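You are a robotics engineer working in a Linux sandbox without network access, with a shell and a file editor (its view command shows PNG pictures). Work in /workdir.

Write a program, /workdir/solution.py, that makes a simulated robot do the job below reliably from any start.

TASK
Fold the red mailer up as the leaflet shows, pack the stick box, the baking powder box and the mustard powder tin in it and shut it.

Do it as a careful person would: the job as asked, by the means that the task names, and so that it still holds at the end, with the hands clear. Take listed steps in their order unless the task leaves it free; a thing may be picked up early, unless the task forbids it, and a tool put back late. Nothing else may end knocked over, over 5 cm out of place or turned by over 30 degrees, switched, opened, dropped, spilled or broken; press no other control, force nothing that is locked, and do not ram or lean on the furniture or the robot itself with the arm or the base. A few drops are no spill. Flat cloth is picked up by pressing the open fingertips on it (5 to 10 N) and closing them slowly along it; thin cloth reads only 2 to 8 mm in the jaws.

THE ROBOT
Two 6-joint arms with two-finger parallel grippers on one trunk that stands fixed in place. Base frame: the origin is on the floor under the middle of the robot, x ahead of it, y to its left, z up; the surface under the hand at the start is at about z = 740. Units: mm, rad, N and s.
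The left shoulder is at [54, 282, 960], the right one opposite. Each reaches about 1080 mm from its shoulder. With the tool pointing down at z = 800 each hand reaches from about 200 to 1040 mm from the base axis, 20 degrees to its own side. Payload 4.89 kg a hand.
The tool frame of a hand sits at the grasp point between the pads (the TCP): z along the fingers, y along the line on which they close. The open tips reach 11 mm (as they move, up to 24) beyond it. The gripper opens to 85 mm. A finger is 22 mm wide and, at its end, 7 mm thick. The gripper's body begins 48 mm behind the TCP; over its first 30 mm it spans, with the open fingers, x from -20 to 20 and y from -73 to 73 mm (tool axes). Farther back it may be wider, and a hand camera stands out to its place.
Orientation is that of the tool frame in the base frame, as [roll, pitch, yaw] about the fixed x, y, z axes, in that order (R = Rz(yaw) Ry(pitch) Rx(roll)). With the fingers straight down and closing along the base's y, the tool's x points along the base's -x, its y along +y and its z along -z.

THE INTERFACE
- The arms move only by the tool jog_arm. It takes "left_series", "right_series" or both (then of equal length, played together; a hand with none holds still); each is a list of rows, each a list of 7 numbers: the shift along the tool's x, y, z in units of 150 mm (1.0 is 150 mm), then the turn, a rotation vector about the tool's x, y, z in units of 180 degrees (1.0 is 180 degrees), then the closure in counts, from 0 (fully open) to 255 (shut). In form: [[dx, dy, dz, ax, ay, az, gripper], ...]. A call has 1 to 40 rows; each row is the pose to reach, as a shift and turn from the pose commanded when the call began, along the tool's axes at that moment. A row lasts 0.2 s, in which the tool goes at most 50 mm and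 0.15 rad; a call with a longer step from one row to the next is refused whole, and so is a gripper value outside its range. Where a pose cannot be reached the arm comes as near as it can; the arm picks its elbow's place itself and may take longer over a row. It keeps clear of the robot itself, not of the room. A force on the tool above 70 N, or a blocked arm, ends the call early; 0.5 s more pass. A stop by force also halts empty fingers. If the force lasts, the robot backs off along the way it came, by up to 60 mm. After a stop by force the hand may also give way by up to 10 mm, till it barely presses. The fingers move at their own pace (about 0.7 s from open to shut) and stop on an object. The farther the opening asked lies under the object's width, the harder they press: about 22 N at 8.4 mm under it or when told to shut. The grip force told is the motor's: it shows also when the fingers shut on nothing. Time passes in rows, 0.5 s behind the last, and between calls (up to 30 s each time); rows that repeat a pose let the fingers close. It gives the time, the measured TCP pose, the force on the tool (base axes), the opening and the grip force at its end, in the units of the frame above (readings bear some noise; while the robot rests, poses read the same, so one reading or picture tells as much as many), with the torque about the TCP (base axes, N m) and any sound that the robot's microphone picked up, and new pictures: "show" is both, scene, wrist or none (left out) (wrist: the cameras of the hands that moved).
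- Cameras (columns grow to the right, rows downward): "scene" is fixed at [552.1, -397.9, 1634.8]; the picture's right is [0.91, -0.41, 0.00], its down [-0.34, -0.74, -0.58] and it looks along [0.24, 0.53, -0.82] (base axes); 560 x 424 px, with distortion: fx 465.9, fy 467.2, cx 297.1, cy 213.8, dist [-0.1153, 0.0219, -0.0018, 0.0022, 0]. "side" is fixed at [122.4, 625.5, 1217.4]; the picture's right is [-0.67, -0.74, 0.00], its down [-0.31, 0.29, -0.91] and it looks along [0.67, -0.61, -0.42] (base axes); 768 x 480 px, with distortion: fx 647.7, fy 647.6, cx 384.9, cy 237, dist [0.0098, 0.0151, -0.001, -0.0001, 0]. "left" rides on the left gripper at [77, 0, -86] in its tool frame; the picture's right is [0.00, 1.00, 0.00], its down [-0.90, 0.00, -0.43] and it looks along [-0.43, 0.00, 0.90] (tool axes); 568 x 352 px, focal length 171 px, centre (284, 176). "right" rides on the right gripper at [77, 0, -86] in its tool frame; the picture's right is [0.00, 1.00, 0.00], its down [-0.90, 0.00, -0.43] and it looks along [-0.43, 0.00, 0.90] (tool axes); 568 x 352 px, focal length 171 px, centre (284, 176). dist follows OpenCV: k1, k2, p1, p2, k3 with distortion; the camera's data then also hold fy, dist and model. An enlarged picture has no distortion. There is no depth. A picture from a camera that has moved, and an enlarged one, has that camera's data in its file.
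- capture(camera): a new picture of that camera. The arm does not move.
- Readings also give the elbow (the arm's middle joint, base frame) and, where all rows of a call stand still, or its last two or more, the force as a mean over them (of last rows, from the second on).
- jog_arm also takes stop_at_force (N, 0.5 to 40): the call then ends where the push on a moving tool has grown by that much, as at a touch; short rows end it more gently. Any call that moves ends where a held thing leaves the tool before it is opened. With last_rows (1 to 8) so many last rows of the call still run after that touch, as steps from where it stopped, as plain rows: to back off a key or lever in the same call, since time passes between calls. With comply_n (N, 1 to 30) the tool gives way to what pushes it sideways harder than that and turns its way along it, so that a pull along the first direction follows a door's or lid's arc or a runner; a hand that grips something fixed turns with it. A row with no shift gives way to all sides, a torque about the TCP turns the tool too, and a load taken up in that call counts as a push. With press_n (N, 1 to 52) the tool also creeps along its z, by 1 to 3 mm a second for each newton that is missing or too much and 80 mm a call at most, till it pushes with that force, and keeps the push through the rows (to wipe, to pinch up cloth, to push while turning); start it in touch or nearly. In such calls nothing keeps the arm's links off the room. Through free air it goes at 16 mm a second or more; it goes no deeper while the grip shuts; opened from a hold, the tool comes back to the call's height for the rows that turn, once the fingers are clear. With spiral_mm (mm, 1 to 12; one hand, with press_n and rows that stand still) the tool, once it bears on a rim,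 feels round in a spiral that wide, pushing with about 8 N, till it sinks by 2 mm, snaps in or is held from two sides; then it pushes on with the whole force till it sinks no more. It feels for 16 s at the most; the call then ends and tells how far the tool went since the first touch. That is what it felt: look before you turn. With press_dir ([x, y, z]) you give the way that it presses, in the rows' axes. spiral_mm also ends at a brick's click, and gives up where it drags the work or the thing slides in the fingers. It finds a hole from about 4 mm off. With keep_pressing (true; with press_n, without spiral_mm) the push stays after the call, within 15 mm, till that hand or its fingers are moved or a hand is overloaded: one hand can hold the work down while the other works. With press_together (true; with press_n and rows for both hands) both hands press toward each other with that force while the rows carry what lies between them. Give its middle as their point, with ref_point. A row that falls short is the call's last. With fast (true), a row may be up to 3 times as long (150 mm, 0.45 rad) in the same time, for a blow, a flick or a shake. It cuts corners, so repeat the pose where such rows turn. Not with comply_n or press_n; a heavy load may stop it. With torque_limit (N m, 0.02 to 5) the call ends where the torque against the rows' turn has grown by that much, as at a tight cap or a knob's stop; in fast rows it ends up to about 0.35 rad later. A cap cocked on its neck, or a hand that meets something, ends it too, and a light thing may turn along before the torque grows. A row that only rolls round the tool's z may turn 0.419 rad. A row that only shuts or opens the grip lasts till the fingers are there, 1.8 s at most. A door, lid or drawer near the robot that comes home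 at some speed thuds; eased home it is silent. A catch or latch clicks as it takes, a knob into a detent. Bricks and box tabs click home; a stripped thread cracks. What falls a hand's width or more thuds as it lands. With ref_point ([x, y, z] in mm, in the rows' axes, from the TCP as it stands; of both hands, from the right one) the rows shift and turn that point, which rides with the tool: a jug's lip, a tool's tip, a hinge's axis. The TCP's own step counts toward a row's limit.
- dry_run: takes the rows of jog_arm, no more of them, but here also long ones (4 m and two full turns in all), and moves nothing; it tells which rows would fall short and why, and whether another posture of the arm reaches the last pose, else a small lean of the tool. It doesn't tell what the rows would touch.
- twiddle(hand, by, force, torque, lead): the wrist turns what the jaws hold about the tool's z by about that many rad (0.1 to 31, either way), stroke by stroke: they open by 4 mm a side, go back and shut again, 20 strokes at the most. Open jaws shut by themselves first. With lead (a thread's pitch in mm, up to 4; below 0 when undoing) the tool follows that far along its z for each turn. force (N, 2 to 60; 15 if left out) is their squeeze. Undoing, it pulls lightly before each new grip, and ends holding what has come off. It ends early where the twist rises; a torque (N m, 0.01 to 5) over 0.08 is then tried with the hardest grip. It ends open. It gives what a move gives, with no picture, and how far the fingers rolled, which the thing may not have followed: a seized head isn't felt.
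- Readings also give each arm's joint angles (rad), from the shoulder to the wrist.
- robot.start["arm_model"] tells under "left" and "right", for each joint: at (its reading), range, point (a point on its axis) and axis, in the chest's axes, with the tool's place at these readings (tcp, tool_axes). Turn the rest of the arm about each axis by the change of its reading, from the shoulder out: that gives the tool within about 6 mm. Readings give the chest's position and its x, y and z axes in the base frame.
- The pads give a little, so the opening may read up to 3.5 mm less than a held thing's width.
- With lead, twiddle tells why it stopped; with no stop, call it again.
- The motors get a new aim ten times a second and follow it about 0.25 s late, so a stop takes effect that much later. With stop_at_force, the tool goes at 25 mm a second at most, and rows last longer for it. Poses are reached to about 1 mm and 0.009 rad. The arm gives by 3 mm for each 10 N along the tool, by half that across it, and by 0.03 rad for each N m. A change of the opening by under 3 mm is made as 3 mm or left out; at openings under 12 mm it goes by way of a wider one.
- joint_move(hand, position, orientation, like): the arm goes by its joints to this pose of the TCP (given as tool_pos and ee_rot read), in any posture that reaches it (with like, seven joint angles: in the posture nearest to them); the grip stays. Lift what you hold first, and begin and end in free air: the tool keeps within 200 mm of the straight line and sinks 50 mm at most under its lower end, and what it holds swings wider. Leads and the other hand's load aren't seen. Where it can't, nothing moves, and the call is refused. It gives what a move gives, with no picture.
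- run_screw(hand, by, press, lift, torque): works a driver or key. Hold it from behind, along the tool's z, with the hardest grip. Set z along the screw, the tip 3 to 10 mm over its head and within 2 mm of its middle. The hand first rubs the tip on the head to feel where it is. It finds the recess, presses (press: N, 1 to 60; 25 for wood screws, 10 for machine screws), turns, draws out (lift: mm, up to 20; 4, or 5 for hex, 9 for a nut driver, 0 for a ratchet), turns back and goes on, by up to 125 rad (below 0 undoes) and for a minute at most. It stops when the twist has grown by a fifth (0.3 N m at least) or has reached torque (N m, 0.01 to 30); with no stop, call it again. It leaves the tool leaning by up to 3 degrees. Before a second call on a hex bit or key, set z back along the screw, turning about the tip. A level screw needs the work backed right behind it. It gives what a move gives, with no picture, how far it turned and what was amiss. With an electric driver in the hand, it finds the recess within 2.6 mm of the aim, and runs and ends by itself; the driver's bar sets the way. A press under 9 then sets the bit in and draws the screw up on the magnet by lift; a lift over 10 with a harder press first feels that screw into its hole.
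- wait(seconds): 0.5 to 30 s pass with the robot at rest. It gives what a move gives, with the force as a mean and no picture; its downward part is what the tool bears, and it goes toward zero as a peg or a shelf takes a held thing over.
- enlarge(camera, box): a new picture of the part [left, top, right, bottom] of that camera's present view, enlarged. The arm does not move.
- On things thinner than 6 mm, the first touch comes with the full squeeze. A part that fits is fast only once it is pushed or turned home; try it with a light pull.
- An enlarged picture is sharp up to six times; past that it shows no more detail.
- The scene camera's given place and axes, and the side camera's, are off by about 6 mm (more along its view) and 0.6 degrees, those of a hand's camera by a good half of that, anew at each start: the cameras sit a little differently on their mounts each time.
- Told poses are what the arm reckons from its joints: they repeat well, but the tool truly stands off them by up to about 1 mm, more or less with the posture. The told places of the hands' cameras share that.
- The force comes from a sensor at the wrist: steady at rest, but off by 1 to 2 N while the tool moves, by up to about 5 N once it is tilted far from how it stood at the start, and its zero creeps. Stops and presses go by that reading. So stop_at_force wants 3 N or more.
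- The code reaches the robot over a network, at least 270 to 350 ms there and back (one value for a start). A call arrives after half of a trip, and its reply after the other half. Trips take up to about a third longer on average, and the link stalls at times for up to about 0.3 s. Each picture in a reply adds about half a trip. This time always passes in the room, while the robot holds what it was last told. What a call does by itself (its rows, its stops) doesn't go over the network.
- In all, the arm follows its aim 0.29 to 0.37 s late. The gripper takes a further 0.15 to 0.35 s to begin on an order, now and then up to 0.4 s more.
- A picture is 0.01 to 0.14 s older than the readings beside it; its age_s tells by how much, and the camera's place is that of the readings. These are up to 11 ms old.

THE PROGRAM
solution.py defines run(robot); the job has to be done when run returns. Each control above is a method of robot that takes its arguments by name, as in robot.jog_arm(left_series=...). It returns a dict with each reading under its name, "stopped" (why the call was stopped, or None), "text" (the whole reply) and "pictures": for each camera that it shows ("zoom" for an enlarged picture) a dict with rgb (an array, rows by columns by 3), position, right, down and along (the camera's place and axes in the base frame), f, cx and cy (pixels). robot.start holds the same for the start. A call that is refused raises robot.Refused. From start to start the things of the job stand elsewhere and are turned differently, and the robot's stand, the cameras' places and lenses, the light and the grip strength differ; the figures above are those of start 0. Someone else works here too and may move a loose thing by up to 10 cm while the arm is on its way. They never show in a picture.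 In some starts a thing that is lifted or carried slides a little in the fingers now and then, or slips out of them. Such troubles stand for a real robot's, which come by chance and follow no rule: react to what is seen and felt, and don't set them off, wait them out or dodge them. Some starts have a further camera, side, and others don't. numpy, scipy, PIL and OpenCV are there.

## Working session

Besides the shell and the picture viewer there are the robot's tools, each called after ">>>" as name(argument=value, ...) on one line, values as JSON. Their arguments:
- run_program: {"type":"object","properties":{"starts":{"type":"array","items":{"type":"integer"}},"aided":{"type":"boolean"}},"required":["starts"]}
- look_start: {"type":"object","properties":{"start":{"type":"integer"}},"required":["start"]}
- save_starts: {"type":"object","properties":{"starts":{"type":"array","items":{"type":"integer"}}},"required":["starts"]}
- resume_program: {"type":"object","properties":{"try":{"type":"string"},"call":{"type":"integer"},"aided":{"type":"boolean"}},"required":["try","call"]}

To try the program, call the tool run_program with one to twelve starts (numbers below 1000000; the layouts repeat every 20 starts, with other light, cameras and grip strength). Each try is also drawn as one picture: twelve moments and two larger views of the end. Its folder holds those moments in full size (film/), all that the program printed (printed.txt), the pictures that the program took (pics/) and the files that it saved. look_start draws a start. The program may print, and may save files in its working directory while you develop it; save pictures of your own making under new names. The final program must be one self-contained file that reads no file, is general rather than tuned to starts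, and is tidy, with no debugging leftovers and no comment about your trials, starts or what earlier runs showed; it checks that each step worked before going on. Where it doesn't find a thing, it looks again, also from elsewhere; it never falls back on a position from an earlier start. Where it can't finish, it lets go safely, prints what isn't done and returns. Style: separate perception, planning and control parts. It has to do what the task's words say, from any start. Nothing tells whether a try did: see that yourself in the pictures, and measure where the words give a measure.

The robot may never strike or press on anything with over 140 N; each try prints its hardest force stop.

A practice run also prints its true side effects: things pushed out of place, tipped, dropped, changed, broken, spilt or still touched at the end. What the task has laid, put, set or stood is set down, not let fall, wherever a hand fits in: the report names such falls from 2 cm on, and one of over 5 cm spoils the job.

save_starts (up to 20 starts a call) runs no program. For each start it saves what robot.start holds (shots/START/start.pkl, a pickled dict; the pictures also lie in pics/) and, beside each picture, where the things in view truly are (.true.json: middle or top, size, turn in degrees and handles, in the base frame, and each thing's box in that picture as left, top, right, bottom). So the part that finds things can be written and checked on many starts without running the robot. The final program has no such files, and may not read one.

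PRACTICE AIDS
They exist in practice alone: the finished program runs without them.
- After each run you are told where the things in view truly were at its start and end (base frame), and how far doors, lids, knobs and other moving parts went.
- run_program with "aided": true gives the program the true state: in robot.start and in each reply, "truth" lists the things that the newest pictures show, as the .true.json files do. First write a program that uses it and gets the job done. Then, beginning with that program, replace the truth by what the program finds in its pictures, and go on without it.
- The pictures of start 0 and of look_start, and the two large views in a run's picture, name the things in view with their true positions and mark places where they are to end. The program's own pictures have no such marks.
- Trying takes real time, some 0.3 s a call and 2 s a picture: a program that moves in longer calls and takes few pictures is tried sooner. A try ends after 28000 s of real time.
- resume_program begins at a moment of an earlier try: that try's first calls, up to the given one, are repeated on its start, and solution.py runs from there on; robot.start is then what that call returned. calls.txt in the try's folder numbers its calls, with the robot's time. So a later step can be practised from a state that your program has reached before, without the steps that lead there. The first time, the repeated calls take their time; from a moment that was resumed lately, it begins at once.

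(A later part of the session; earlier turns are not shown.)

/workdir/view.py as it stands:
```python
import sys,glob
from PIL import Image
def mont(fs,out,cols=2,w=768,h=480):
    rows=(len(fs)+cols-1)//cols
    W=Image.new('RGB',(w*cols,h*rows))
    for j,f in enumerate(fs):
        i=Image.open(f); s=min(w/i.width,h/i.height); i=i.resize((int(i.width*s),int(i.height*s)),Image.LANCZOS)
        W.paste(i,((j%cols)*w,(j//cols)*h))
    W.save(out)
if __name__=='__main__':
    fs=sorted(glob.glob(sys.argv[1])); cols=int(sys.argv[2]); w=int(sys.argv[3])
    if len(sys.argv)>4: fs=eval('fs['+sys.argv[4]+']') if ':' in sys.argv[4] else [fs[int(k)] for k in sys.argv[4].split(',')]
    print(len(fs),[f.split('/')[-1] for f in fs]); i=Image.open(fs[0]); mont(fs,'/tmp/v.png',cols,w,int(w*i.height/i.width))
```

View /tmp/v.png

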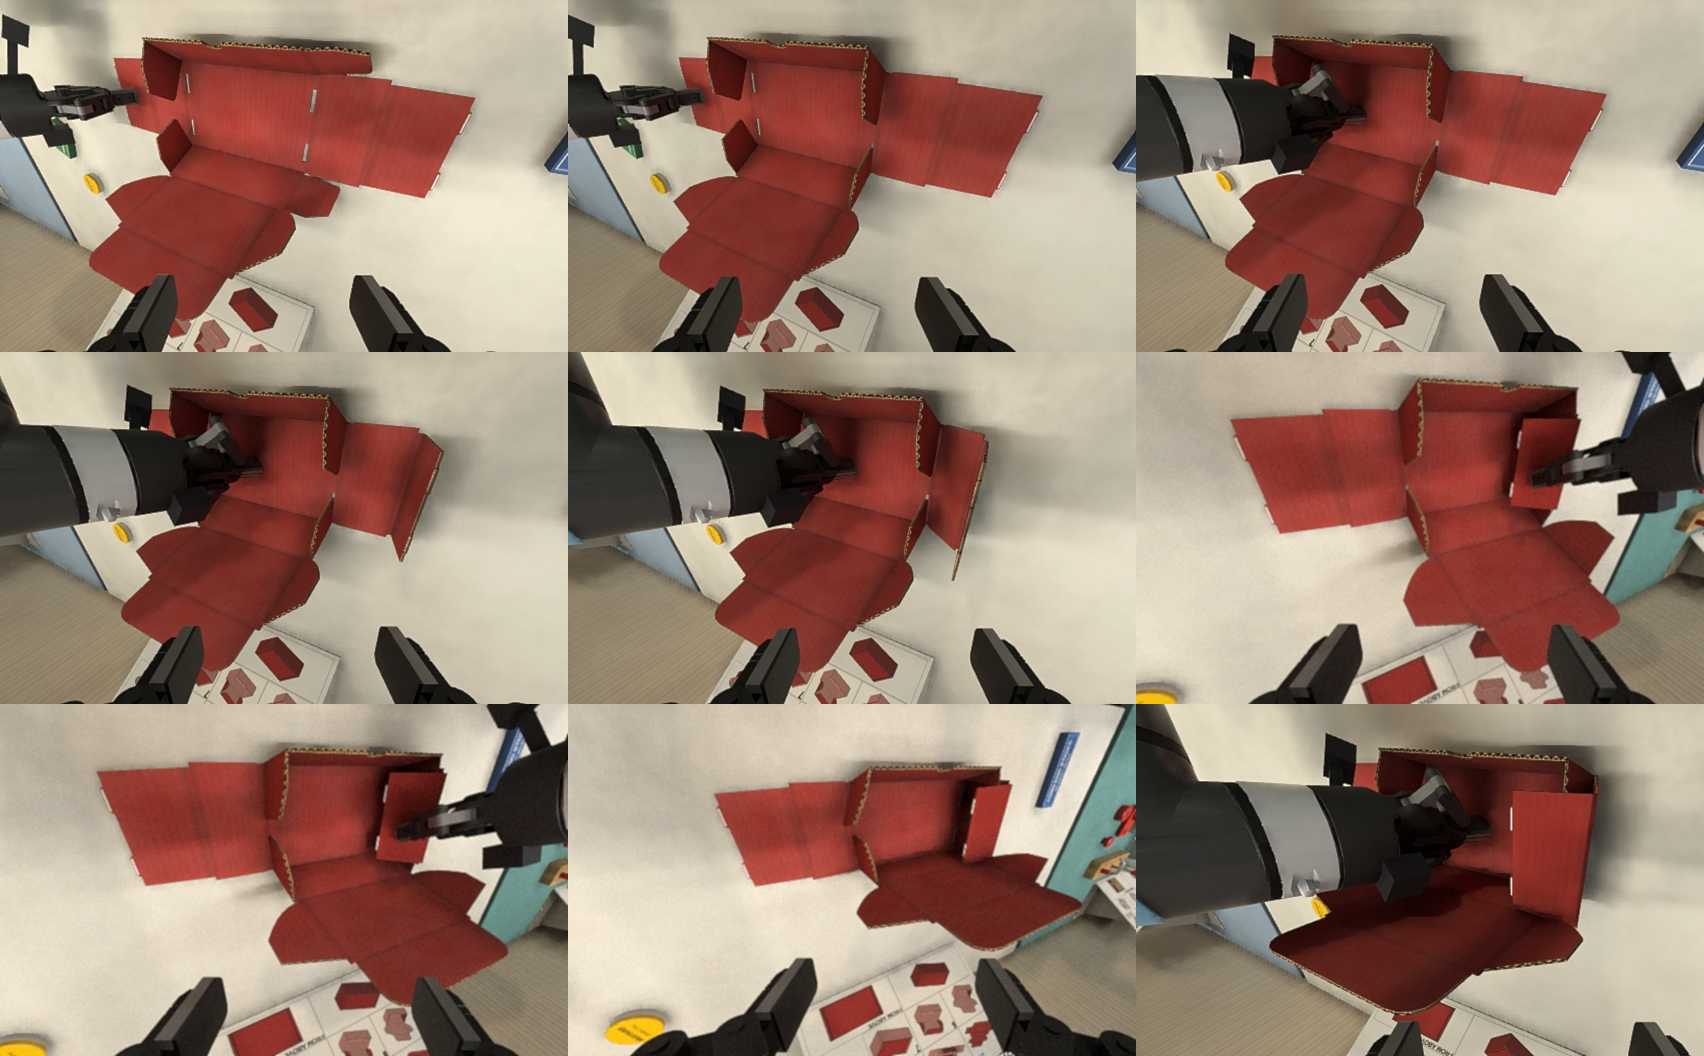

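```bash
cd /workdir; cat > probe.py <<'E'
import numpy as np
from scipy.spatial.transform import Rotation
def run(robot):
    np.set_printoptions(precision=1,suppress=True)
    T={}
    for cam in ('scene','left','right'):
        r=robot.capture(camera=cam)
        T.update({t['name'].replace('red mailer ',''):t for t in r['truth']})
    m=T['red mailer']; R=Rotation.from_euler('z',m['yaw'],degrees=True).as_matrix(); o=np.r_[m['centre'][:2],740]
    print(m['centre'],m['yaw'],m['tilt'],{k:round(t['now'],1) for k,t in T.items() if 'now' in t})
    s=robot.start
    for h in ('left','right'):
        print(h,(np.array(s[h+'_tool_pos'])-o)@R,np.array(s[h+'_wrist_force'])@R,s[h+'_gripper_width'])
    robot.enlarge(camera='right',box=[150,150,420,320])
E
cp probe.py solution.py; grep -n "" runs/090_start109/calls_log.txt | sed -n '/\[215\]/,/\[230\]/p' | cut -d: -f2- | sed -E 's/  +/ /g' | cut -c1-200
```

```text
[215] l 18 [-100. 6.5 125.3] F [-0.6 -0.1 -0.1] w 85.3 [557.0, 1.0, 741.0] -89.0 0 fr=69 ba=64 feR=89 beR=89 oR=89 tR=8 iR=117 wR=42 feL=84 beL=85
[216] l 1 [-100.5 5.5 94.9] F [-0.5 -0.1 0. ] w 85.3 [556.0, 1.0, 741.0] -89.0 0 ba=64 feR=89 beR=89 oR=89 tR=7 iR=117 wR=42 feL=84 beL=85
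[217] l 10 [-100.4 6.2 86.4] F [-0.9 -0.3 4.1] w 85.3 [556.0, 1.0, 741.0] -89.0 0 feR=89 beR=89 oR=89 tR=7 iR=117 wR=42 feL=84 beL=85
[218] l 3 8 [-100.3 6.2 82.4] F [-0.3 0.2 2.5] w 86.0 [556.0, 1.0, 741.0] -89.0 0 feR=89 beR=89 oR=89 tR=7 iR=117 wR=42 feL=84 beL=85
[219] l 2 8 [-101.2 4.2 82.6] F [-0.2 0.7 2. ] w 70.0 [556.0, 1.0, 741.0] -89.0 0 feR=89 beR=89 oR=89 tR=7 iR=117 wR=42 feL=84 beL=85
[220] l 3 8 [-101.3 4.2 79.7] F [-0.1 0.4 3.8] w 70.4 [556.0, 1.0, 741.0] -89.0 0 feR=89 beR=89 oR=89 tR=7 iR=117 wR=42 feL=84 beL=85
[221] l 2 8 [-101.3 2.9 80.3] F [-0.5 0. 7. ] w 54.7 [556.0, 1.0, 741.0] -89.0 0 feR=89 beR=89 oR=89 tR=7 iR=117 wR=42 feL=85 beL=85
[222] l 3 8 [-101.3 3.5 79.2] F [-0.2 0. 6.8] w 54.7 [556.0, 1.0, 741.0] -89.0 0 feR=89 beR=89 oR=89 tR=7 iR=117 wR=42 feL=85 beL=85
[223] l 2 8 [-102. 1.7 79.2] F [-0.3 0.6 7.7] w 44.4 [556.0, 1.0, 741.0] -89.0 0 feR=89 beR=89 oR=89 tR=7 iR=117 wR=40 feL=84 beL=84
[224] l 3 8 [-102. 1.7 79.2] F [-1.5 0.3 7.3] w 44.4 [556.0, 1.0, 741.0] -89.0 0 feR=89 beR=89 oR=89 tR=7 iR=117 wR=40 feL=85 beL=84
[225] l 2 8 [-102.4 0.8 80.2] F [-1.1 -0.1 8.8] w 30.8 [556.0, 1.0, 741.0] -89.0 0 feR=89 beR=89 oR=89 tR=7 iR=117 wR=33 feL=85 beL=85
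[226] l 6 20 [-101.9 1.4 73.4] F [-1.2 0.8 12.1] w 32.8 [556.0, 1.0, 741.0] -89.0 0 feR=89 beR=89 oR=88 tR=6 iR=118 feL=85 beL=85
[227] r 12 [90.3 6.3 65.2] F [-1.9 0.9 12.6] w 18.3 [556.0, 1.0, 741.0] -89.0 0 feR=90 beR=90 oR=90 tR=23 iR=136 feL=85 beL=87
[228] r 1 [92. 3.6 58.5] F [ 0.6 1.3 -0.3] w 15.5 [556.0, 1.0, 742.0] -89.0 0 feR=90 beR=90 oR=90 tR=41 iR=128 feL=85 beL=87
[229] r 1 [93. 3.3 57.7] F [-5.9 3.7 3.7] w 15.3 [556.0, 1.0, 741.0] -89.0 0 feR=90 beR=90 oR=90 tR=42 iR=128 feL=84 beL=87
[230] r 2 [94.9 3. 55.8] F [-2.2 2.1 1.3] w 9.2 [556.0, 1.0, 741.0] -89.0 0 feR=90 beR=90 oR=90 tR=57 iR=123 feL=84 beL=87
```

>>> resume_program(try="089_start109", call=226, aided=true)

```text
start 109: the program ran to its end; ended at 590 s after 4 calls; force stops 0; side effects: gift box right front ear is still touched; gift box left side is still touched; gift box left inner is still touched; picture: runs/091_start109/film.png
truly, at the start (base frame, mm): red mailer middle [562.0, -135.0, 741.0], turned -78.0 degrees; stick box middle [509.0, 247.0, 749.0], turned 169.0 degrees; red mailer inside top [566.0, -134.0, 743.0], turned -78.0 degrees; baking powder box middle [665.0, -482.0, 749.0], turned -24.0 degrees; mustard powder tin middle [757.0, -362.0, 749.0], turned 171.0 degrees; red mailer left inner wall middle [521.0, 66.0, 741.0], turned to 0.0 degrees (shut 90.0, open 0.0); red mailer left back ear middle [625.0, 1.0, 741.0], turned to 0.0 degrees (shut 90.0, open 0.0); red mailer left wall top middle [528.0, 31.0, 741.0], turned to 0.0 degrees (shut 90.0, open 0.0); red mailer left outer wall middle [536.0, -5.0, 741.0], turned to -0.0 degrees (shut 90.0, open 0.0); red mailer left lid wing middle [714.0, 11.0, 741.0], turned to 0.0 degrees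 (shut 90.0, open 0.0); red mailer left front ear middle [451.0, -35.0, 741.0], turned to -0.0 degrees (shut 90.0, open 0.0); red mailer back wall middle [650.0, -117.0, 741.0], turned to -0.0 degrees (shut 90.0, open 0.0); red mailer right inner wall middle [603.0, -336.0, 741.0], turned to 0.0 degrees (shut 90.0, open 0.0); red mailer lid middle [737.0, -99.0, 741.0], turned to -0.0 degrees (shut 90.0, open 0.0); red mailer right wall top middle [596.0, -300.0, 741.0], turned to 0.0 degrees (shut 90.0, open 0.0); red mailer front wall middle [474.0, -153.0, 741.0], turned to 0.0 degrees (shut 90.0, open 0.0)
truly, at the end (base frame, mm): red mailer middle [559.0, -2.0, 741.0], turned -92.0 degrees; stick box middle [503.0, 327.0, 749.0], turned -180.0 degrees; red mailer inside top [563.0, -2.0, 743.0], turned -92.0 degrees; baking powder box middle [665.0, -482.0, 749.0], turned -24.0 degrees; mustard powder tin middle [765.0, -433.0, 749.0], turned -179.0 degrees; red mailer left wall top middle [562.0, 97.0, 812.0], turned to 7.4 degrees (shut 90.0, open 0.0); red mailer left inner wall middle [561.0, 70.0, 797.0], turned to 118.0 degrees (shut 90.0, open 0.0); red mailer left outer wall middle [562.0, 97.0, 775.0], turned to 88.9 degrees (shut 90.0, open 0.0); red mailer left back ear middle [610.0, 92.0, 781.0], turned to 89.0 degrees (shut 90.0, open 0.0); red mailer right back ear middle [605.0, -101.0, 781.0], turned to 82.6 degrees (shut 90.0, open 0.0); red mailer left front ear middle [519.0, 95.0, 780.0], turned to 89.1 degrees (shut 90.0, open 0.0); red mailer right front ear middle [514.0, -98.0, 780.0], turned to 83.6 degrees (shut 90.0, open 0.0); red mailer left lid wing middle [646.0, 101.0, 859.0], turned to 44.2 degrees (shut 90.0, open 0.0);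 red mailer right outer wall middle [555.0, -134.0, 742.0], turned to 0.0 degrees (shut 90.0, open 0.0); red mailer right lid wing middle [657.0, -116.0, 855.0], turned to 0.1 degrees (shut 90.0, open 0.0); red mailer right wall top middle [554.0, -171.0, 742.0], turned to -0.5 degrees (shut 90.0, open 0.0)
truly, parts that move: red mailer left inner wall turns from 90 (shut) to 0 (open) degrees: 0 at the start, 0 to 136.5 on the way, 118 at the end; red mailer left back ear turns from 90 (shut) to 0 (open) degrees: 0 at the start, -15.8 to 160 on the way, 89 at the end; red mailer left wall top turns from 90 (shut) to 0 (open) degrees: 0 at the start, -2.2 to 14.6 on the way, 7.4 at the end; red mailer left outer wall turns from 90 (shut) to 0 (open) degrees: -0 at the start, -0 to 90.6 on the way, 88.9 at the end; red mailer left lid wing turns from 90 (shut) to 0 (open) degrees: 0 at the start, 0 to 107.9 on the way, 44.2 at the end; red mailer left front ear turns from 90 (shut) to 0 (open) degrees: -0 at the start, -12 to 161.2 on the way, 89.1 at the end; red mailer back wall turns from 90 (shut) to 0 (open) degrees: -0 at the start, -0.1 to 147.4 on the way, 63.9 at the end; red mailer right inner wall turns from 90 (shut) to 0 (open) degrees: 0 at the start, 0 to 0.8 on the way, 0.5 at the end
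[559.0, -2.0, 741.0] -92.0 0 {'left wall top': 7.4, 'left inner wall': 118.0, 'left outer wall': 88.9, 'left back ear': 89.0, 'right back ear': 82.6, 'left front ear': 89.1, 'right front ear': 83.6, 'left lid wing': 44.2, 'right outer wall': 0.0, 'right lid wing': 0.1, 'right wall top': -0.5}
left [-82.8   6.1  77.5] [-0.5  0.2 -0.3] 36.8
right [99.3  7.4 86.1] [-0.   1.   0.3] 85.3
```

```bash
cd /workdir; ls runs/091_start109/pics; python3 view.py 'runs/091_start109/pics/*zoom.png' 1 900
```

```text
273_scene.json
273_scene.png
274_left.json
274_left.png
275_right.json
275_right.png
276_zoom.json
276_zoom.png
1 ['276_zoom.png']
```

View /tmp/v.png

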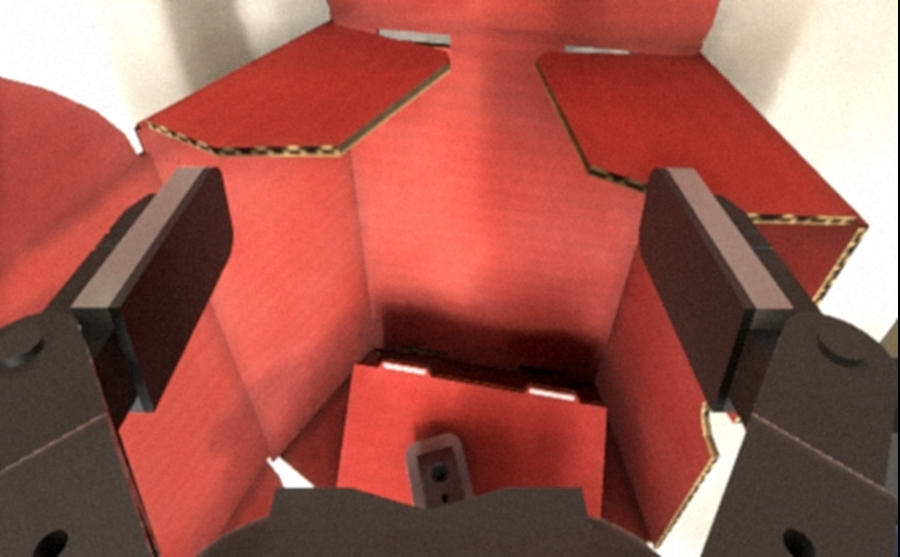

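>>> resume_program(try="089_start109", call=230, aided=true)

```text
start 109: the program ran to its end; ended at 597 s after 4 calls; force stops 0; side effects: gift box right back ear is still touched; gift box left side is still touched; gift box left inner is still touched; gift box right front ear is still touched; picture: runs/092_start109/film.png
truly, at the start (base frame, mm): red mailer middle [562.0, -135.0, 741.0], turned -78.0 degrees; stick box middle [509.0, 247.0, 749.0], turned 169.0 degrees; red mailer inside top [566.0, -134.0, 743.0], turned -78.0 degrees; baking powder box middle [665.0, -482.0, 749.0], turned -24.0 degrees; mustard powder tin middle [757.0, -362.0, 749.0], turned 171.0 degrees; red mailer left inner wall middle [521.0, 66.0, 741.0], turned to 0.0 degrees (shut 90.0, open 0.0); red mailer left back ear middle [625.0, 1.0, 741.0], turned to 0.0 degrees (shut 90.0, open 0.0); red mailer left wall top middle [528.0, 31.0, 741.0], turned to 0.0 degrees (shut 90.0, open 0.0); red mailer left outer wall middle [536.0, -5.0, 741.0], turned to -0.0 degrees (shut 90.0, open 0.0); red mailer left lid wing middle [714.0, 11.0, 741.0], turned to 0.0 degrees (shut 90.0, open 0.0); red mailer left front ear middle [451.0, -35.0, 741.0], turned to -0.0 degrees (shut 90.0, open 0.0); red mailer back wall middle [650.0, -117.0, 741.0], turned to -0.0 degrees (shut 90.0, open 0.0); red mailer right inner wall middle [603.0, -336.0, 741.0], turned to 0.0 degrees (shut 90.0, open 0.0); red mailer lid middle [737.0, -99.0, 741.0], turned to -0.0 degrees (shut 90.0, open 0.0); red mailer right wall top middle [596.0, -300.0, 741.0], turned to 0.0 degrees (shut 90.0, open 0.0); red mailer front wall middle [474.0, -153.0, 741.0], turned to 0.0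 degrees (shut 90.0, open 0.0)
truly, at the end (base frame, mm): red mailer middle [559.0, -2.0, 741.0], turned -92.0 degrees; stick box middle [503.0, 327.0, 749.0], turned -180.0 degrees; red mailer inside top [563.0, -2.0, 743.0], turned -92.0 degrees; baking powder box middle [665.0, -482.0, 749.0], turned -24.0 degrees; mustard powder tin middle [765.0, -433.0, 749.0], turned -179.0 degrees; red mailer left wall top middle [562.0, 97.0, 812.0], turned to 7.3 degrees (shut 90.0, open 0.0); red mailer left inner wall middle [561.0, 70.0, 797.0], turned to 117.9 degrees (shut 90.0, open 0.0); red mailer left outer wall middle [562.0, 97.0, 775.0], turned to 88.9 degrees (shut 90.0, open 0.0); red mailer left back ear middle [601.0, 92.0, 778.0], turned to 89.2 degrees (shut 90.0, open 0.0); red mailer right back ear middle [595.0, -101.0, 778.0], turned to 82.2 degrees (shut 90.0, open 0.0); red mailer right front ear middle [523.0, -100.0, 775.0], turned to 81.5 degrees (shut 90.0, open 0.0); red mailer left front ear middle [528.0, 94.0, 775.0], turned to 89.4 degrees (shut 90.0, open 0.0); red mailer left lid wing middle [618.0, 101.0, 862.0], turned to 44.2 degrees (shut 90.0, open 0.0); red mailer right lid wing middle [629.0, -116.0, 862.0], turned to 0.1 degrees (shut 90.0, open 0.0); red mailer right outer wall middle [555.0, -134.0, 742.0], turned to 0.1 degrees (shut 90.0, open 0.0); red mailer right wall top middle [554.0, -171.0, 742.0], turned to -0.5 degrees (shut 90.0, open 0.0)
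truly, parts that move: red mailer left inner wall turns from 90 (shut) to 0 (open) degrees: 0 at the start, 0 to 118 on the way, 117.9 at the end; red mailer left back ear turns from 90 (shut) to 0 (open) degrees: 0 at the start, 0 to 89.2 on the way, 89.2 at the end; red mailer left wall top turns from 90 (shut) to 0 (open) degrees: 0 at the start, 0 to 7.4 on the way, 7.3 at the end; red mailer left outer wall turns from 90 (shut) to 0 (open) degrees: -0 at the start, -0 to 88.9 on the way, 88.9 at the end; red mailer left lid wing turns from 90 (shut) to 0 (open) degrees: 0 at the start, 0 to 44.2 on the way, 44.2 at the end; red mailer left front ear turns from 90 (shut) to 0 (open) degrees: -0 at the start, -0 to 89.4 on the way, 89.4 at the end; red mailer back wall turns from 90 (shut) to 0 (open) degrees: -0 at the start, -0 to -0 on the way, -0 at the end; red mailer right inner wall turns from 90 (shut) to 0 (open) degrees: 0 at the start, 0 to 0 on the way, 0 at the end
[559.0, -2.0, 741.0] -92.0 0 {'left wall top': 7.3, 'left inner wall': 117.9, 'left outer wall': 88.9, 'left back ear': 89.2, 'right back ear': 82.2, 'right front ear': 81.5, 'left front ear': 89.4, 'left lid wing': 44.2, 'right lid wing': 0.1, 'right outer wall': 0.1, 'right wall top': -0.5}
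left [-82.8   6.1  77.7] [-0.2 -0.   0.2] 36.8
right [101.5   3.9  78.4] [0.3 0.7 7.1] 55.2
```

>>> resume_program(try="089_start109", call=234, aided=true)

```text
start 109: the program ran to its end; ended at 603 s after 4 calls; force stops 0; side effects: gift box right back ear is still touched; gift box left side is still touched; gift box left inner is still touched; gift box right front ear is still touched; picture: runs/093_start109/film.png
truly, at the start (base frame, mm): red mailer middle [562.0, -135.0, 741.0], turned -78.0 degrees; stick box middle [509.0, 247.0, 749.0], turned 169.0 degrees; red mailer inside top [566.0, -134.0, 743.0], turned -78.0 degrees; baking powder box middle [665.0, -482.0, 749.0], turned -24.0 degrees; mustard powder tin middle [757.0, -362.0, 749.0], turned 171.0 degrees; red mailer left inner wall middle [521.0, 66.0, 741.0], turned to 0.0 degrees (shut 90.0, open 0.0); red mailer left back ear middle [625.0, 1.0, 741.0], turned to 0.0 degrees (shut 90.0, open 0.0); red mailer left wall top middle [528.0, 31.0, 741.0], turned to 0.0 degrees (shut 90.0, open 0.0); red mailer left outer wall middle [536.0, -5.0, 741.0], turned to -0.0 degrees (shut 90.0, open 0.0); red mailer left lid wing middle [714.0, 11.0, 741.0], turned to 0.0 degrees (shut 90.0, open 0.0); red mailer left front ear middle [451.0, -35.0, 741.0], turned to -0.0 degrees (shut 90.0, open 0.0); red mailer back wall middle [650.0, -117.0, 741.0], turned to -0.0 degrees (shut 90.0, open 0.0); red mailer right inner wall middle [603.0, -336.0, 741.0], turned to 0.0 degrees (shut 90.0, open 0.0); red mailer lid middle [737.0, -99.0, 741.0], turned to -0.0 degrees (shut 90.0, open 0.0); red mailer right wall top middle [596.0, -300.0, 741.0], turned to 0.0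 degrees (shut 90.0, open 0.0); red mailer front wall middle [474.0, -153.0, 741.0], turned to 0.0 degrees (shut 90.0, open 0.0)
truly, at the end (base frame, mm): red mailer middle [559.0, -2.0, 741.0], turned -92.0 degrees; stick box middle [503.0, 327.0, 749.0], turned -180.0 degrees; red mailer inside top [563.0, -2.0, 743.0], turned -92.0 degrees; baking powder box middle [665.0, -482.0, 749.0], turned -24.0 degrees; mustard powder tin middle [765.0, -433.0, 749.0], turned -179.0 degrees; red mailer left wall top middle [562.0, 98.0, 812.0], turned to 6.6 degrees (shut 90.0, open 0.0); red mailer left inner wall middle [561.0, 70.0, 797.0], turned to 118.8 degrees (shut 90.0, open 0.0); red mailer left outer wall middle [562.0, 97.0, 775.0], turned to 88.5 degrees (shut 90.0, open 0.0); red mailer left back ear middle [596.0, 92.0, 776.0], turned to 89.3 degrees (shut 90.0, open 0.0); red mailer right back ear middle [591.0, -100.0, 776.0], turned to 83.7 degrees (shut 90.0, open 0.0); red mailer right front ear middle [521.0, -99.0, 776.0], turned to 81.6 degrees (shut 90.0, open 0.0); red mailer left front ear middle [526.0, 94.0, 776.0], turned to 89.2 degrees (shut 90.0, open 0.0); red mailer left lid wing middle [613.0, 106.0, 863.0], turned to 28.0 degrees (shut 90.0, open 0.0); red mailer right lid wing middle [618.0, -115.0, 863.0], turned to 0.1 degrees (shut 90.0, open 0.0); red mailer right outer wall middle [555.0, -134.0, 742.0], turned to 0.1 degrees (shut 90.0, open 0.0); red mailer right wall top middle [554.0, -171.0, 742.0], turned to -0.5 degrees (shut 90.0, open 0.0)
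truly, parts that move: red mailer left inner wall turns from 90 (shut) to 0 (open) degrees: 0 at the start, 0 to 118.8 on the way, 118.8 at the end; red mailer left back ear turns from 90 (shut) to 0 (open) degrees: 0 at the start, 0 to 89.3 on the way, 89.3 at the end; red mailer left wall top turns from 90 (shut) to 0 (open) degrees: 0 at the start, 0 to 7.4 on the way, 6.6 at the end; red mailer left outer wall turns from 90 (shut) to 0 (open) degrees: -0 at the start, -0 to 88.9 on the way, 88.5 at the end; red mailer left lid wing turns from 90 (shut) to 0 (open) degrees: 0 at the start, 0 to 44.2 on the way, 28 at the end; red mailer left front ear turns from 90 (shut) to 0 (open) degrees: -0 at the start, -0 to 89.4 on the way, 89.2 at the end; red mailer back wall turns from 90 (shut) to 0 (open) degrees: -0 at the start, -0 to -0 on the way, -0 at the end; red mailer right inner wall turns from 90 (shut) to 0 (open) degrees: 0 at the start, 0 to 0 on the way, 0 at the end
[559.0, -2.0, 741.0] -92.0 0 {'left wall top': 6.6, 'left inner wall': 118.8, 'left outer wall': 88.5, 'left back ear': 89.3, 'right back ear': 83.7, 'right front ear': 81.6, 'left front ear': 89.2, 'left lid wing': 28.4, 'right lid wing': 0.1, 'right outer wall': 0.1, 'right wall top': -0.5}
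left [-83.2   6.1  77.6] [-2.1  0.   0.2] 37.2
right [101.9   1.3  78.6] [ 1.4  1.  12. ] 30.0
```

>>> resume_program(try="089_start109", call=235, aided=true)

```text
start 109: the program ran to its end; ended at 606 s after 4 calls; force stops 0; side effects: gift box right back ear is still touched; gift box left side is still touched; gift box left inner is still touched; gift box right front ear is still touched; gift box right dust is still touched; picture: runs/094_start109/film.png
truly, at the start (base frame, mm): red mailer middle [562.0, -135.0, 741.0], turned -78.0 degrees; stick box middle [509.0, 247.0, 749.0], turned 169.0 degrees; red mailer inside top [566.0, -134.0, 743.0], turned -78.0 degrees; baking powder box middle [665.0, -482.0, 749.0], turned -24.0 degrees; mustard powder tin middle [757.0, -362.0, 749.0], turned 171.0 degrees; red mailer left inner wall middle [521.0, 66.0, 741.0], turned to 0.0 degrees (shut 90.0, open 0.0); red mailer left back ear middle [625.0, 1.0, 741.0], turned to 0.0 degrees (shut 90.0, open 0.0); red mailer left wall top middle [528.0, 31.0, 741.0], turned to 0.0 degrees (shut 90.0, open 0.0); red mailer left outer wall middle [536.0, -5.0, 741.0], turned to -0.0 degrees (shut 90.0, open 0.0); red mailer left lid wing middle [714.0, 11.0, 741.0], turned to 0.0 degrees (shut 90.0, open 0.0); red mailer left front ear middle [451.0, -35.0, 741.0], turned to -0.0 degrees (shut 90.0, open 0.0); red mailer back wall middle [650.0, -117.0, 741.0], turned to -0.0 degrees (shut 90.0, open 0.0); red mailer right inner wall middle [603.0, -336.0, 741.0], turned to 0.0 degrees (shut 90.0, open 0.0); red mailer lid middle [737.0, -99.0, 741.0], turned to -0.0 degrees (shut 90.0, open 0.0); red mailer right wall top middle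 [596.0, -300.0, 741.0], turned to 0.0 degrees (shut 90.0, open 0.0); red mailer front wall middle [474.0, -153.0, 741.0], turned to 0.0 degrees (shut 90.0, open 0.0)
truly, at the end (base frame, mm): red mailer middle [559.0, -2.0, 742.0], turned -92.0 degrees; stick box middle [503.0, 327.0, 749.0], turned -180.0 degrees; red mailer inside top [563.0, -2.0, 743.0], turned -92.0 degrees; baking powder box middle [665.0, -482.0, 749.0], turned -24.0 degrees; mustard powder tin middle [765.0, -433.0, 749.0], turned -179.0 degrees; red mailer left wall top middle [562.0, 98.0, 812.0], turned to 5.8 degrees (shut 90.0, open 0.0); red mailer left inner wall middle [561.0, 70.0, 797.0], turned to 119.5 degrees (shut 90.0, open 0.0); red mailer left outer wall middle [562.0, 97.0, 775.0], turned to 88.6 degrees (shut 90.0, open 0.0); red mailer right back ear middle [587.0, -100.0, 773.0], turned to 85.3 degrees (shut 90.0, open 0.0); red mailer right front ear middle [525.0, -100.0, 774.0], turned to 81.4 degrees (shut 90.0, open 0.0); red mailer left back ear middle [592.0, 92.0, 773.0], turned to 89.5 degrees (shut 90.0, open 0.0); red mailer left front ear middle [530.0, 94.0, 774.0], turned to 89.4 degrees (shut 90.0, open 0.0); red mailer left lid wing middle [617.0, 108.0, 864.0], turned to -3.1 degrees (shut 90.0, open 0.0); red mailer right outer wall middle [555.0, -134.0, 742.0], turned to 0.2 degrees (shut 90.0, open 0.0); red mailer right lid wing middle [610.0, -115.0, 863.0], turned to -2.0 degrees (shut 90.0, open 0.0); red mailer right wall top middle [554.0, -171.0, 742.0], turned to -0.5 degrees (shut 90.0, open 0.0)
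truly, parts that move: red mailer left inner wall turns from 90 (shut) to 0 (open) degrees: 0 at the start, 0 to 119.5 on the way, 119.5 at the end; red mailer left back ear turns from 90 (shut) to 0 (open) degrees: 0 at the start, 0 to 89.5 on the way, 89.5 at the end; red mailer left wall top turns from 90 (shut) to 0 (open) degrees: 0 at the start, 0 to 6.7 on the way, 5.8 at the end; red mailer left outer wall turns from 90 (shut) to 0 (open) degrees: -0 at the start, -0 to 88.6 on the way, 88.6 at the end; red mailer left lid wing turns from 90 (shut) to 0 (open) degrees: 0 at the start, -3.1 to 28.8 on the way, -3.1 at the end; red mailer left front ear turns from 90 (shut) to 0 (open) degrees: -0 at the start, -0 to 89.4 on the way, 89.4 at the end; red mailer back wall turns from 90 (shut) to 0 (open) degrees: -0 at the start, -0 to -0 on the way, -0 at the end; red mailer right inner wall turns from 90 (shut) to 0 (open) degrees: 0 at the start, 0 to 0 on the way, 0 at the end
[559.0, -2.0, 742.0] -92.0 0 {'left wall top': 5.8, 'left inner wall': 119.5, 'left outer wall': 88.6, 'right back ear': 85.3, 'right front ear': 81.4, 'left back ear': 89.5, 'left front ear': 89.4, 'left lid wing': -3.1, 'right outer wall': 0.2, 'right lid wing': -2.0, 'right wall top': -0.5}
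left [-82.9   6.   77.6] [-0.5 -0.4 -0.1] 37.2
right [102.1   2.   70.7] [ 0.4  0.9 11. ] 32.1
```

```bash
cd /workdir; for d in runs/08[1-8]* runs/090*; do grep -hE "^\[[0-9]+\] [lr] 6 20 " $d/calls_log.txt 2>/dev/null | sed -E 's/  +/ /g; s/\[ /[/g' | awk -v d=$(basename $d) '{ $1=$1; print d, $0}' | sed -E 's/\[[0-9]+\.0, [-0-9.]+, 74[0-9]\.0\] [-0-9.]+ 0//' | cut -c1-150; done
```

```text
081_start0 [239] r 6 20 [101.9 2.5 80. ] F [-0.8 0.4 15.2] w 32.8  feR=84 beR=86 feL=89 beL=89 oL=89 tL=6 iL=118 wL=10
081_start19 [234] r 6 20 [101.3 2.7 76.2] F [0.4 2.2 13.2] w 32.5  feR=84 beR=86 feL=89 beL=89 oL=88 tL=5 iL=118
081_start3 [236] r 6 20 [101.8 1.5 76.4] F [-0.7 1.1 13.4] w 31.6  feR=85 beR=85 feL=89 beL=90 oL=89 tL=5 iL=120
081_start4 [219] l 6 20 [-101.8 2. 76.7] F [-1. 0.6 14.9] w 32.3  feR=89 beR=89 oR=89 tR=5 iR=119 wR=9 feL=83 beL=84
084_start21 [263] r 6 20 [101.4 2.8 72. ] F [2.8 2. 11.7] w 32.0  feR=82 beR=87 feL=89 beL=89 oL=88 tL=6 iL=118 wL=5
084_start21 [279] r 6 20 [101.8 2.4 78. ] F [0.5 1.2 17.4] w 29.1  feR=80 beR=85 feL=89 beL=89 oL=87 tL=6 iL=119
084_start25 [226] l 6 20 [-101.7 2. 73.2] F [0. 0.6 11.9] w 32.5  feR=89 beR=89 oR=88 tR=6 iR=120 feL=84 beL=83
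084_start26 [217] l 6 20 [-101.7 1.3 71.9] F [0.2 -0.2 9.3] w 32.7  feR=89 beR=90 oR=89 tR=6 iR=120 feL=83 beL=86
084_start26 [233] l 6 20 [-101.8 1.8 73.4] F [0.3 0.2 11.7] w 33.1  feR=89 beR=89 oR=88 tR=6 iR=120 feL=82 beL=86
084_start27 [224] r 6 20 [101.3 2.3 73.9] F [0. -0.1 12.9] w 30.4  feR=84 beR=85 feL=89 beL=89 oL=88 tL=6 iL=118
084_start28 [216] l 6 20 [-101.4 2.5 75.2] F [-0.3 1. 13. ] w 30.7  feR=89 beR=89 oR=88 tR=6 iR=118 feL=84 beL=83
084_start32 [218] l 6 20 [-101. 2. 75.9] F [-0.1 0.3 14.1] w 31.9  feR=89 beR=89 oR=88 tR=6 iR=119 wR=6 feL=85 beL=83
087_start42 [230] l 6 20 [-102.2 1.2 76.2] F [0. 1.1 13.8] w 32.0  feR=89 beR=89 oR=88 tR=6 iR=119 wR=4 feL=84 beL=84
087_start49 [228] l 6 20 [-102.5 1.1 72. ] F [0.5 1.7 12.3] w 34.3  feR=89 beR=89 oR=88 tR=6 iR=118 feL=83 beL=86
087_start49 [244] l 6 20 [-101.5 1.6 76.4] F [0.7 -0.2 16.3] w 32.9  feR=89 beR=89 oR=87 tR=6 iR=118 feL=83 beL=86
087_start50 [230] l 6 20 [-101.7 2. 74.7] F [0.2 -0.4 13.7] w 32.5  feR=89 beR=89 oR=88 tR=8 iR=117 wR=6 feL=85 beL=84
087_start51 [217] l 6 20 [-101.9 2.2 73.8] F [-0.1 1.1 11.7] w 33.6  feR=89 beR=89 oR=88 tR=6 iR=118 feL=84 beL=83
087_start53 [228] l 6 20 [-101.8 2.6 74.5] F [-0.9 1.4 11.8] w 33.2  feR=89 beR=89 oR=88 tR=6 iR=119 wR=6 feL=83 beL=84
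087_start54 [219] r 6 20 [101.1 1.9 74.8] F [0.3 0.8 13.9] w 32.9  feR=82 beR=84 feL=89 beL=89 oL=89 tL=5 iL=119
088_start40 [239] r 6 20 [101.9 2.9 81.1] F [1. 2.1 18.4] w 31.6  feR=83 beR=88 feL=89 beL=89 oL=89 tL=6 iL=118 wL=28
088_start43 [227] l 6 20 [-101.9 2. 73.8] F [-1.1 0.5 12.5] w 31.7  feR=89 beR=89 oR=88 tR=6 iR=118 feL=82 beL=84
088_start44 [225] r 6 20 [101.2 1.6 70.4] F [0.8 0.4 12.2] w 33.5  feR=83 beR=85 feL=89 beL=89 oL=88 tL=6 iL=118
088_start44 [241] r 6 20 [101.2 2.5 72.2] F [0.4 -0.3 12.8] w 31.2  feR=82 beR=86 feL=89 beL=89 oL=88 tL=6 iL=118
088_start44 [257] r 6 20 [101.1 2.4 73.8] F [1.9 0.2 13.1] w 32.4  feR=82 beR=86 feL=89 beL=89 oL=87 tL=6 iL=118
088_start55 [228] l 6 20 [-101.9 1.8 73.7] F [-0.5 -0.8 13.4] w 35.3  feR=90 beR=89 oR=88 tR=6 iR=117 wR=4 feL=84 beL=85
088_start56 [246] r 6 20 [101.3 2.3 77.2] F [-0.2 0.6 15.5] w 30.7  feR=83 beR=83 feL=89 beL=89 oL=88 tL=6 iL=118
088_start57 [227] l 6 20 [-102. 1.4 70. ] F [-0.5 -0.4 12.4] w 33.6  feR=90 beR=90 oR=90 tR=6 iR=118 feL=83 beL=85
088_start57 [243] l 6 20 [-101.5 2.7 78.1] F [0.6 0.6 18.1] w 31.9  feR=89 beR=89 oR=88 tR=7 iR=118 feL=81 beL=84
088_start58 [237] l 6 20 [-101.6 1.2 76.2] F [0.4 1.3 14. ] w 32.4  feR=89 beR=89 oR=89 tR=6 iR=118 wR=8 feL=84 beL=84
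088_start59 [226] l 6 20 [-101.6 2.3 72.8] F [1.3 0.2 11.4] w 32.7  feR=89 beR=89 oR=89 tR=6 iR=118 feL=82 beL=87
090_start109 [226] l 6 20 [-101.9 1.4 73.4] F [-1.2 0.8 12.1] w 32.8  feR=89 beR=89 oR=88 tR=6 iR=118 feL=85 beL=85
```

>>> resume_program(try="089_start109", call=236, aided=true)

```text
start 109: the program ran to its end; ended at 608 s after 4 calls; force stops 0; side effects: gift box left side is still touched; gift box left inner is still touched; picture: runs/095_start109/film.png
truly, at the start (base frame, mm): red mailer middle [562.0, -135.0, 741.0], turned -78.0 degrees; stick box middle [509.0, 247.0, 749.0], turned 169.0 degrees; red mailer inside top [566.0, -134.0, 743.0], turned -78.0 degrees; baking powder box middle [665.0, -482.0, 749.0], turned -24.0 degrees; mustard powder tin middle [757.0, -362.0, 749.0], turned 171.0 degrees; red mailer left inner wall middle [521.0, 66.0, 741.0], turned to 0.0 degrees (shut 90.0, open 0.0); red mailer left back ear middle [625.0, 1.0, 741.0], turned to 0.0 degrees (shut 90.0, open 0.0); red mailer left wall top middle [528.0, 31.0, 741.0], turned to 0.0 degrees (shut 90.0, open 0.0); red mailer left outer wall middle [536.0, -5.0, 741.0], turned to -0.0 degrees (shut 90.0, open 0.0); red mailer left lid wing middle [714.0, 11.0, 741.0], turned to 0.0 degrees (shut 90.0, open 0.0); red mailer left front ear middle [451.0, -35.0, 741.0], turned to -0.0 degrees (shut 90.0, open 0.0); red mailer back wall middle [650.0, -117.0, 741.0], turned to -0.0 degrees (shut 90.0, open 0.0); red mailer right inner wall middle [603.0, -336.0, 741.0], turned to 0.0 degrees (shut 90.0, open 0.0); red mailer lid middle [737.0, -99.0, 741.0], turned to -0.0 degrees (shut 90.0, open 0.0); red mailer right wall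 top middle [596.0, -300.0, 741.0], turned to 0.0 degrees (shut 90.0, open 0.0); red mailer front wall middle [474.0, -153.0, 741.0], turned to 0.0 degrees (shut 90.0, open 0.0)
truly, at the end (base frame, mm): red mailer middle [559.0, -2.0, 741.0], turned -92.0 degrees; stick box middle [503.0, 327.0, 749.0], turned -180.0 degrees; red mailer inside top [563.0, -2.0, 743.0], turned -92.0 degrees; baking powder box middle [665.0, -482.0, 749.0], turned -24.0 degrees; mustard powder tin middle [765.0, -433.0, 749.0], turned -179.0 degrees; red mailer left wall top middle [562.0, 98.0, 812.0], turned to 5.8 degrees (shut 90.0, open 0.0); red mailer left inner wall middle [561.0, 70.0, 797.0], turned to 119.4 degrees (shut 90.0, open 0.0); red mailer left outer wall middle [562.0, 97.0, 775.0], turned to 88.7 degrees (shut 90.0, open 0.0); red mailer left back ear middle [601.0, 92.0, 778.0], turned to 89.1 degrees (shut 90.0, open 0.0); red mailer left front ear middle [524.0, 94.0, 778.0], turned to 89.2 degrees (shut 90.0, open 0.0); red mailer right lid wing middle [633.0, -116.0, 861.0], turned to -1.4 degrees (shut 90.0, open 0.0); red mailer left lid wing middle [631.0, 107.0, 862.0], turned to 18.2 degrees (shut 90.0, open 0.0); red mailer right back ear middle [596.0, -101.0, 778.0], turned to 82.8 degrees (shut 90.0, open 0.0); red mailer right front ear middle [518.0, -100.0, 778.0], turned to 80.9 degrees (shut 90.0, open 0.0); red mailer back wall middle [623.0, -4.0, 774.0], turned to 76.9 degrees (shut 90.0, open 0.0); red mailer front wall middle [496.0, 0.0, 774.0], turned to 78.7 degrees (shut 90.0, open 0.0)
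truly, parts that move: red mailer left inner wall turns from 90 (shut) to 0 (open) degrees: 0 at the start, 0 to 119.5 on the way, 119.4 at the end; red mailer left back ear turns from 90 (shut) to 0 (open) degrees: 0 at the start, 0 to 89.4 on the way, 89.1 at the end; red mailer left wall top turns from 90 (shut) to 0 (open) degrees: 0 at the start, 0 to 6.7 on the way, 5.8 at the end; red mailer left outer wall turns from 90 (shut) to 0 (open) degrees: -0 at the start, -0 to 88.7 on the way, 88.7 at the end; red mailer left lid wing turns from 90 (shut) to 0 (open) degrees: 0 at the start, 0 to 28.8 on the way, 18.2 at the end; red mailer left front ear turns from 90 (shut) to 0 (open) degrees: -0 at the start, -0 to 89.4 on the way, 89.2 at the end; red mailer back wall turns from 90 (shut) to 0 (open) degrees: -0 at the start, -0 to 76.9 on the way, 76.9 at the end; red mailer right inner wall turns from 90 (shut) to 0 (open) degrees: 0 at the start, 0 to 0 on the way, 0 at the end
[559.0, -2.0, 741.0] -92.0 0 {'left wall top': 5.8, 'left inner wall': 119.4, 'left outer wall': 88.7, 'left back ear': 89.1, 'left front ear': 89.2, 'right lid wing': -1.4, 'left lid wing': 18.2, 'right back ear': 82.8, 'right front ear': 80.9, 'back wall': 76.9, 'front wall': 78.7}
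left [-82.8   6.1  77.6] [-0.2  0.2  0. ] 36.8
right [102.    1.  120.9] [ 0.9  0.7 -0.6] 29.3
```

>>> resume_program(try="089_start109", call=250, aided=true)

```text
start 109: the program ran to its end; ended at 638 s after 4 calls; force stops 0; side effects: gift box right back ear is still touched; gift box left side is still touched; gift box left roll is still touched; gift box left inner is still touched; gift box right front ear is still touched; gift box right dust is still touched; picture: runs/096_start109/film.png
truly, at the start (base frame, mm): red mailer middle [562.0, -135.0, 741.0], turned -78.0 degrees; stick box middle [509.0, 247.0, 749.0], turned 169.0 degrees; red mailer inside top [566.0, -134.0, 743.0], turned -78.0 degrees; baking powder box middle [665.0, -482.0, 749.0], turned -24.0 degrees; mustard powder tin middle [757.0, -362.0, 749.0], turned 171.0 degrees; red mailer left inner wall middle [521.0, 66.0, 741.0], turned to 0.0 degrees (shut 90.0, open 0.0); red mailer left back ear middle [625.0, 1.0, 741.0], turned to 0.0 degrees (shut 90.0, open 0.0); red mailer left wall top middle [528.0, 31.0, 741.0], turned to 0.0 degrees (shut 90.0, open 0.0); red mailer left outer wall middle [536.0, -5.0, 741.0], turned to -0.0 degrees (shut 90.0, open 0.0); red mailer left lid wing middle [714.0, 11.0, 741.0], turned to 0.0 degrees (shut 90.0, open 0.0); red mailer left front ear middle [451.0, -35.0, 741.0], turned to -0.0 degrees (shut 90.0, open 0.0); red mailer back wall middle [650.0, -117.0, 741.0], turned to -0.0 degrees (shut 90.0, open 0.0); red mailer right inner wall middle [603.0, -336.0, 741.0], turned to 0.0 degrees (shut 90.0, open 0.0); red mailer lid middle [737.0, -99.0, 741.0], turned to -0.0 degrees (shut 90.0, open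 0.0); red mailer right wall top middle [596.0, -300.0, 741.0], turned to 0.0 degrees (shut 90.0, open 0.0); red mailer front wall middle [474.0, -153.0, 741.0], turned to 0.0 degrees (shut 90.0, open 0.0)
truly, at the end (base frame, mm): red mailer middle [556.0, -3.0, 741.0], turned -93.0 degrees; stick box middle [503.0, 327.0, 749.0], turned -180.0 degrees; red mailer inside top [560.0, -3.0, 743.0], turned -93.0 degrees; baking powder box middle [665.0, -482.0, 749.0], turned -24.0 degrees; mustard powder tin middle [765.0, -433.0, 749.0], turned -179.0 degrees; red mailer left wall top middle [562.0, 98.0, 812.0], turned to 6.3 degrees (shut 90.0, open 0.0); red mailer left inner wall middle [560.0, 70.0, 797.0], turned to 119.7 degrees (shut 90.0, open 0.0); red mailer left outer wall middle [562.0, 97.0, 775.0], turned to 87.9 degrees (shut 90.0, open 0.0); red mailer left back ear middle [595.0, 91.0, 775.0], turned to 89.3 degrees (shut 90.0, open 0.0); red mailer right back ear middle [584.0, -101.0, 775.0], turned to 85.1 degrees (shut 90.0, open 0.0); red mailer left front ear middle [523.0, 95.0, 778.0], turned to 88.9 degrees (shut 90.0, open 0.0); red mailer right front ear middle [511.0, -100.0, 778.0], turned to 78.2 degrees (shut 90.0, open 0.0); red mailer right lid wing middle [610.0, -118.0, 863.0], turned to -2.7 degrees (shut 90.0, open 0.0); red mailer left lid wing middle [614.0, 105.0, 863.0], turned to 17.3 degrees (shut 90.0, open 0.0); red mailer right outer wall middle [549.0, -134.0, 742.0], turned to 0.1 degrees (shut 90.0, open 0.0); red mailer right wall top middle [547.0, -171.0, 742.0], turned to -0.5 degrees (shut 90.0, open 0.0)
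truly, parts that move: red mailer left inner wall turns from 90 (shut) to 0 (open) degrees: 0 at the start, 0 to 119.8 on the way, 119.7 at the end; red mailer left back ear turns from 90 (shut) to 0 (open) degrees: 0 at the start, 0 to 89.4 on the way, 89.3 at the end; red mailer left wall top turns from 90 (shut) to 0 (open) degrees: 0 at the start, 0 to 6.7 on the way, 6.3 at the end; red mailer left outer wall turns from 90 (shut) to 0 (open) degrees: -0 at the start, -0 to 88.7 on the way, 87.9 at the end; red mailer left lid wing turns from 90 (shut) to 0 (open) degrees: 0 at the start, 0 to 28.8 on the way, 17.3 at the end; red mailer left front ear turns from 90 (shut) to 0 (open) degrees: -0 at the start, -0 to 89.4 on the way, 88.9 at the end; red mailer back wall turns from 90 (shut) to 0 (open) degrees: -0 at the start, -0 to 76.9 on the way, 76.2 at the end; red mailer right inner wall turns from 90 (shut) to 0 (open) degrees: 0 at the start, 0 to 0 on the way, 0 at the end
[556.0, -3.0, 741.0] -93.0 0 {'left wall top': 6.3, 'left inner wall': 119.7, 'left outer wall': 87.9, 'left back ear': 89.3, 'right back ear': 85.1, 'left front ear': 88.9, 'right front ear': 78.2, 'right lid wing': -2.7, 'left lid wing': 17.3, 'right outer wall': 0.1, 'right wall top': -0.5}
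left [-84.    7.5  77.6] [ 0.  -0.6 -0.1] 36.8
right [101.5   5.6  82.4] [1.2 0.8 7.6] 30.0
```

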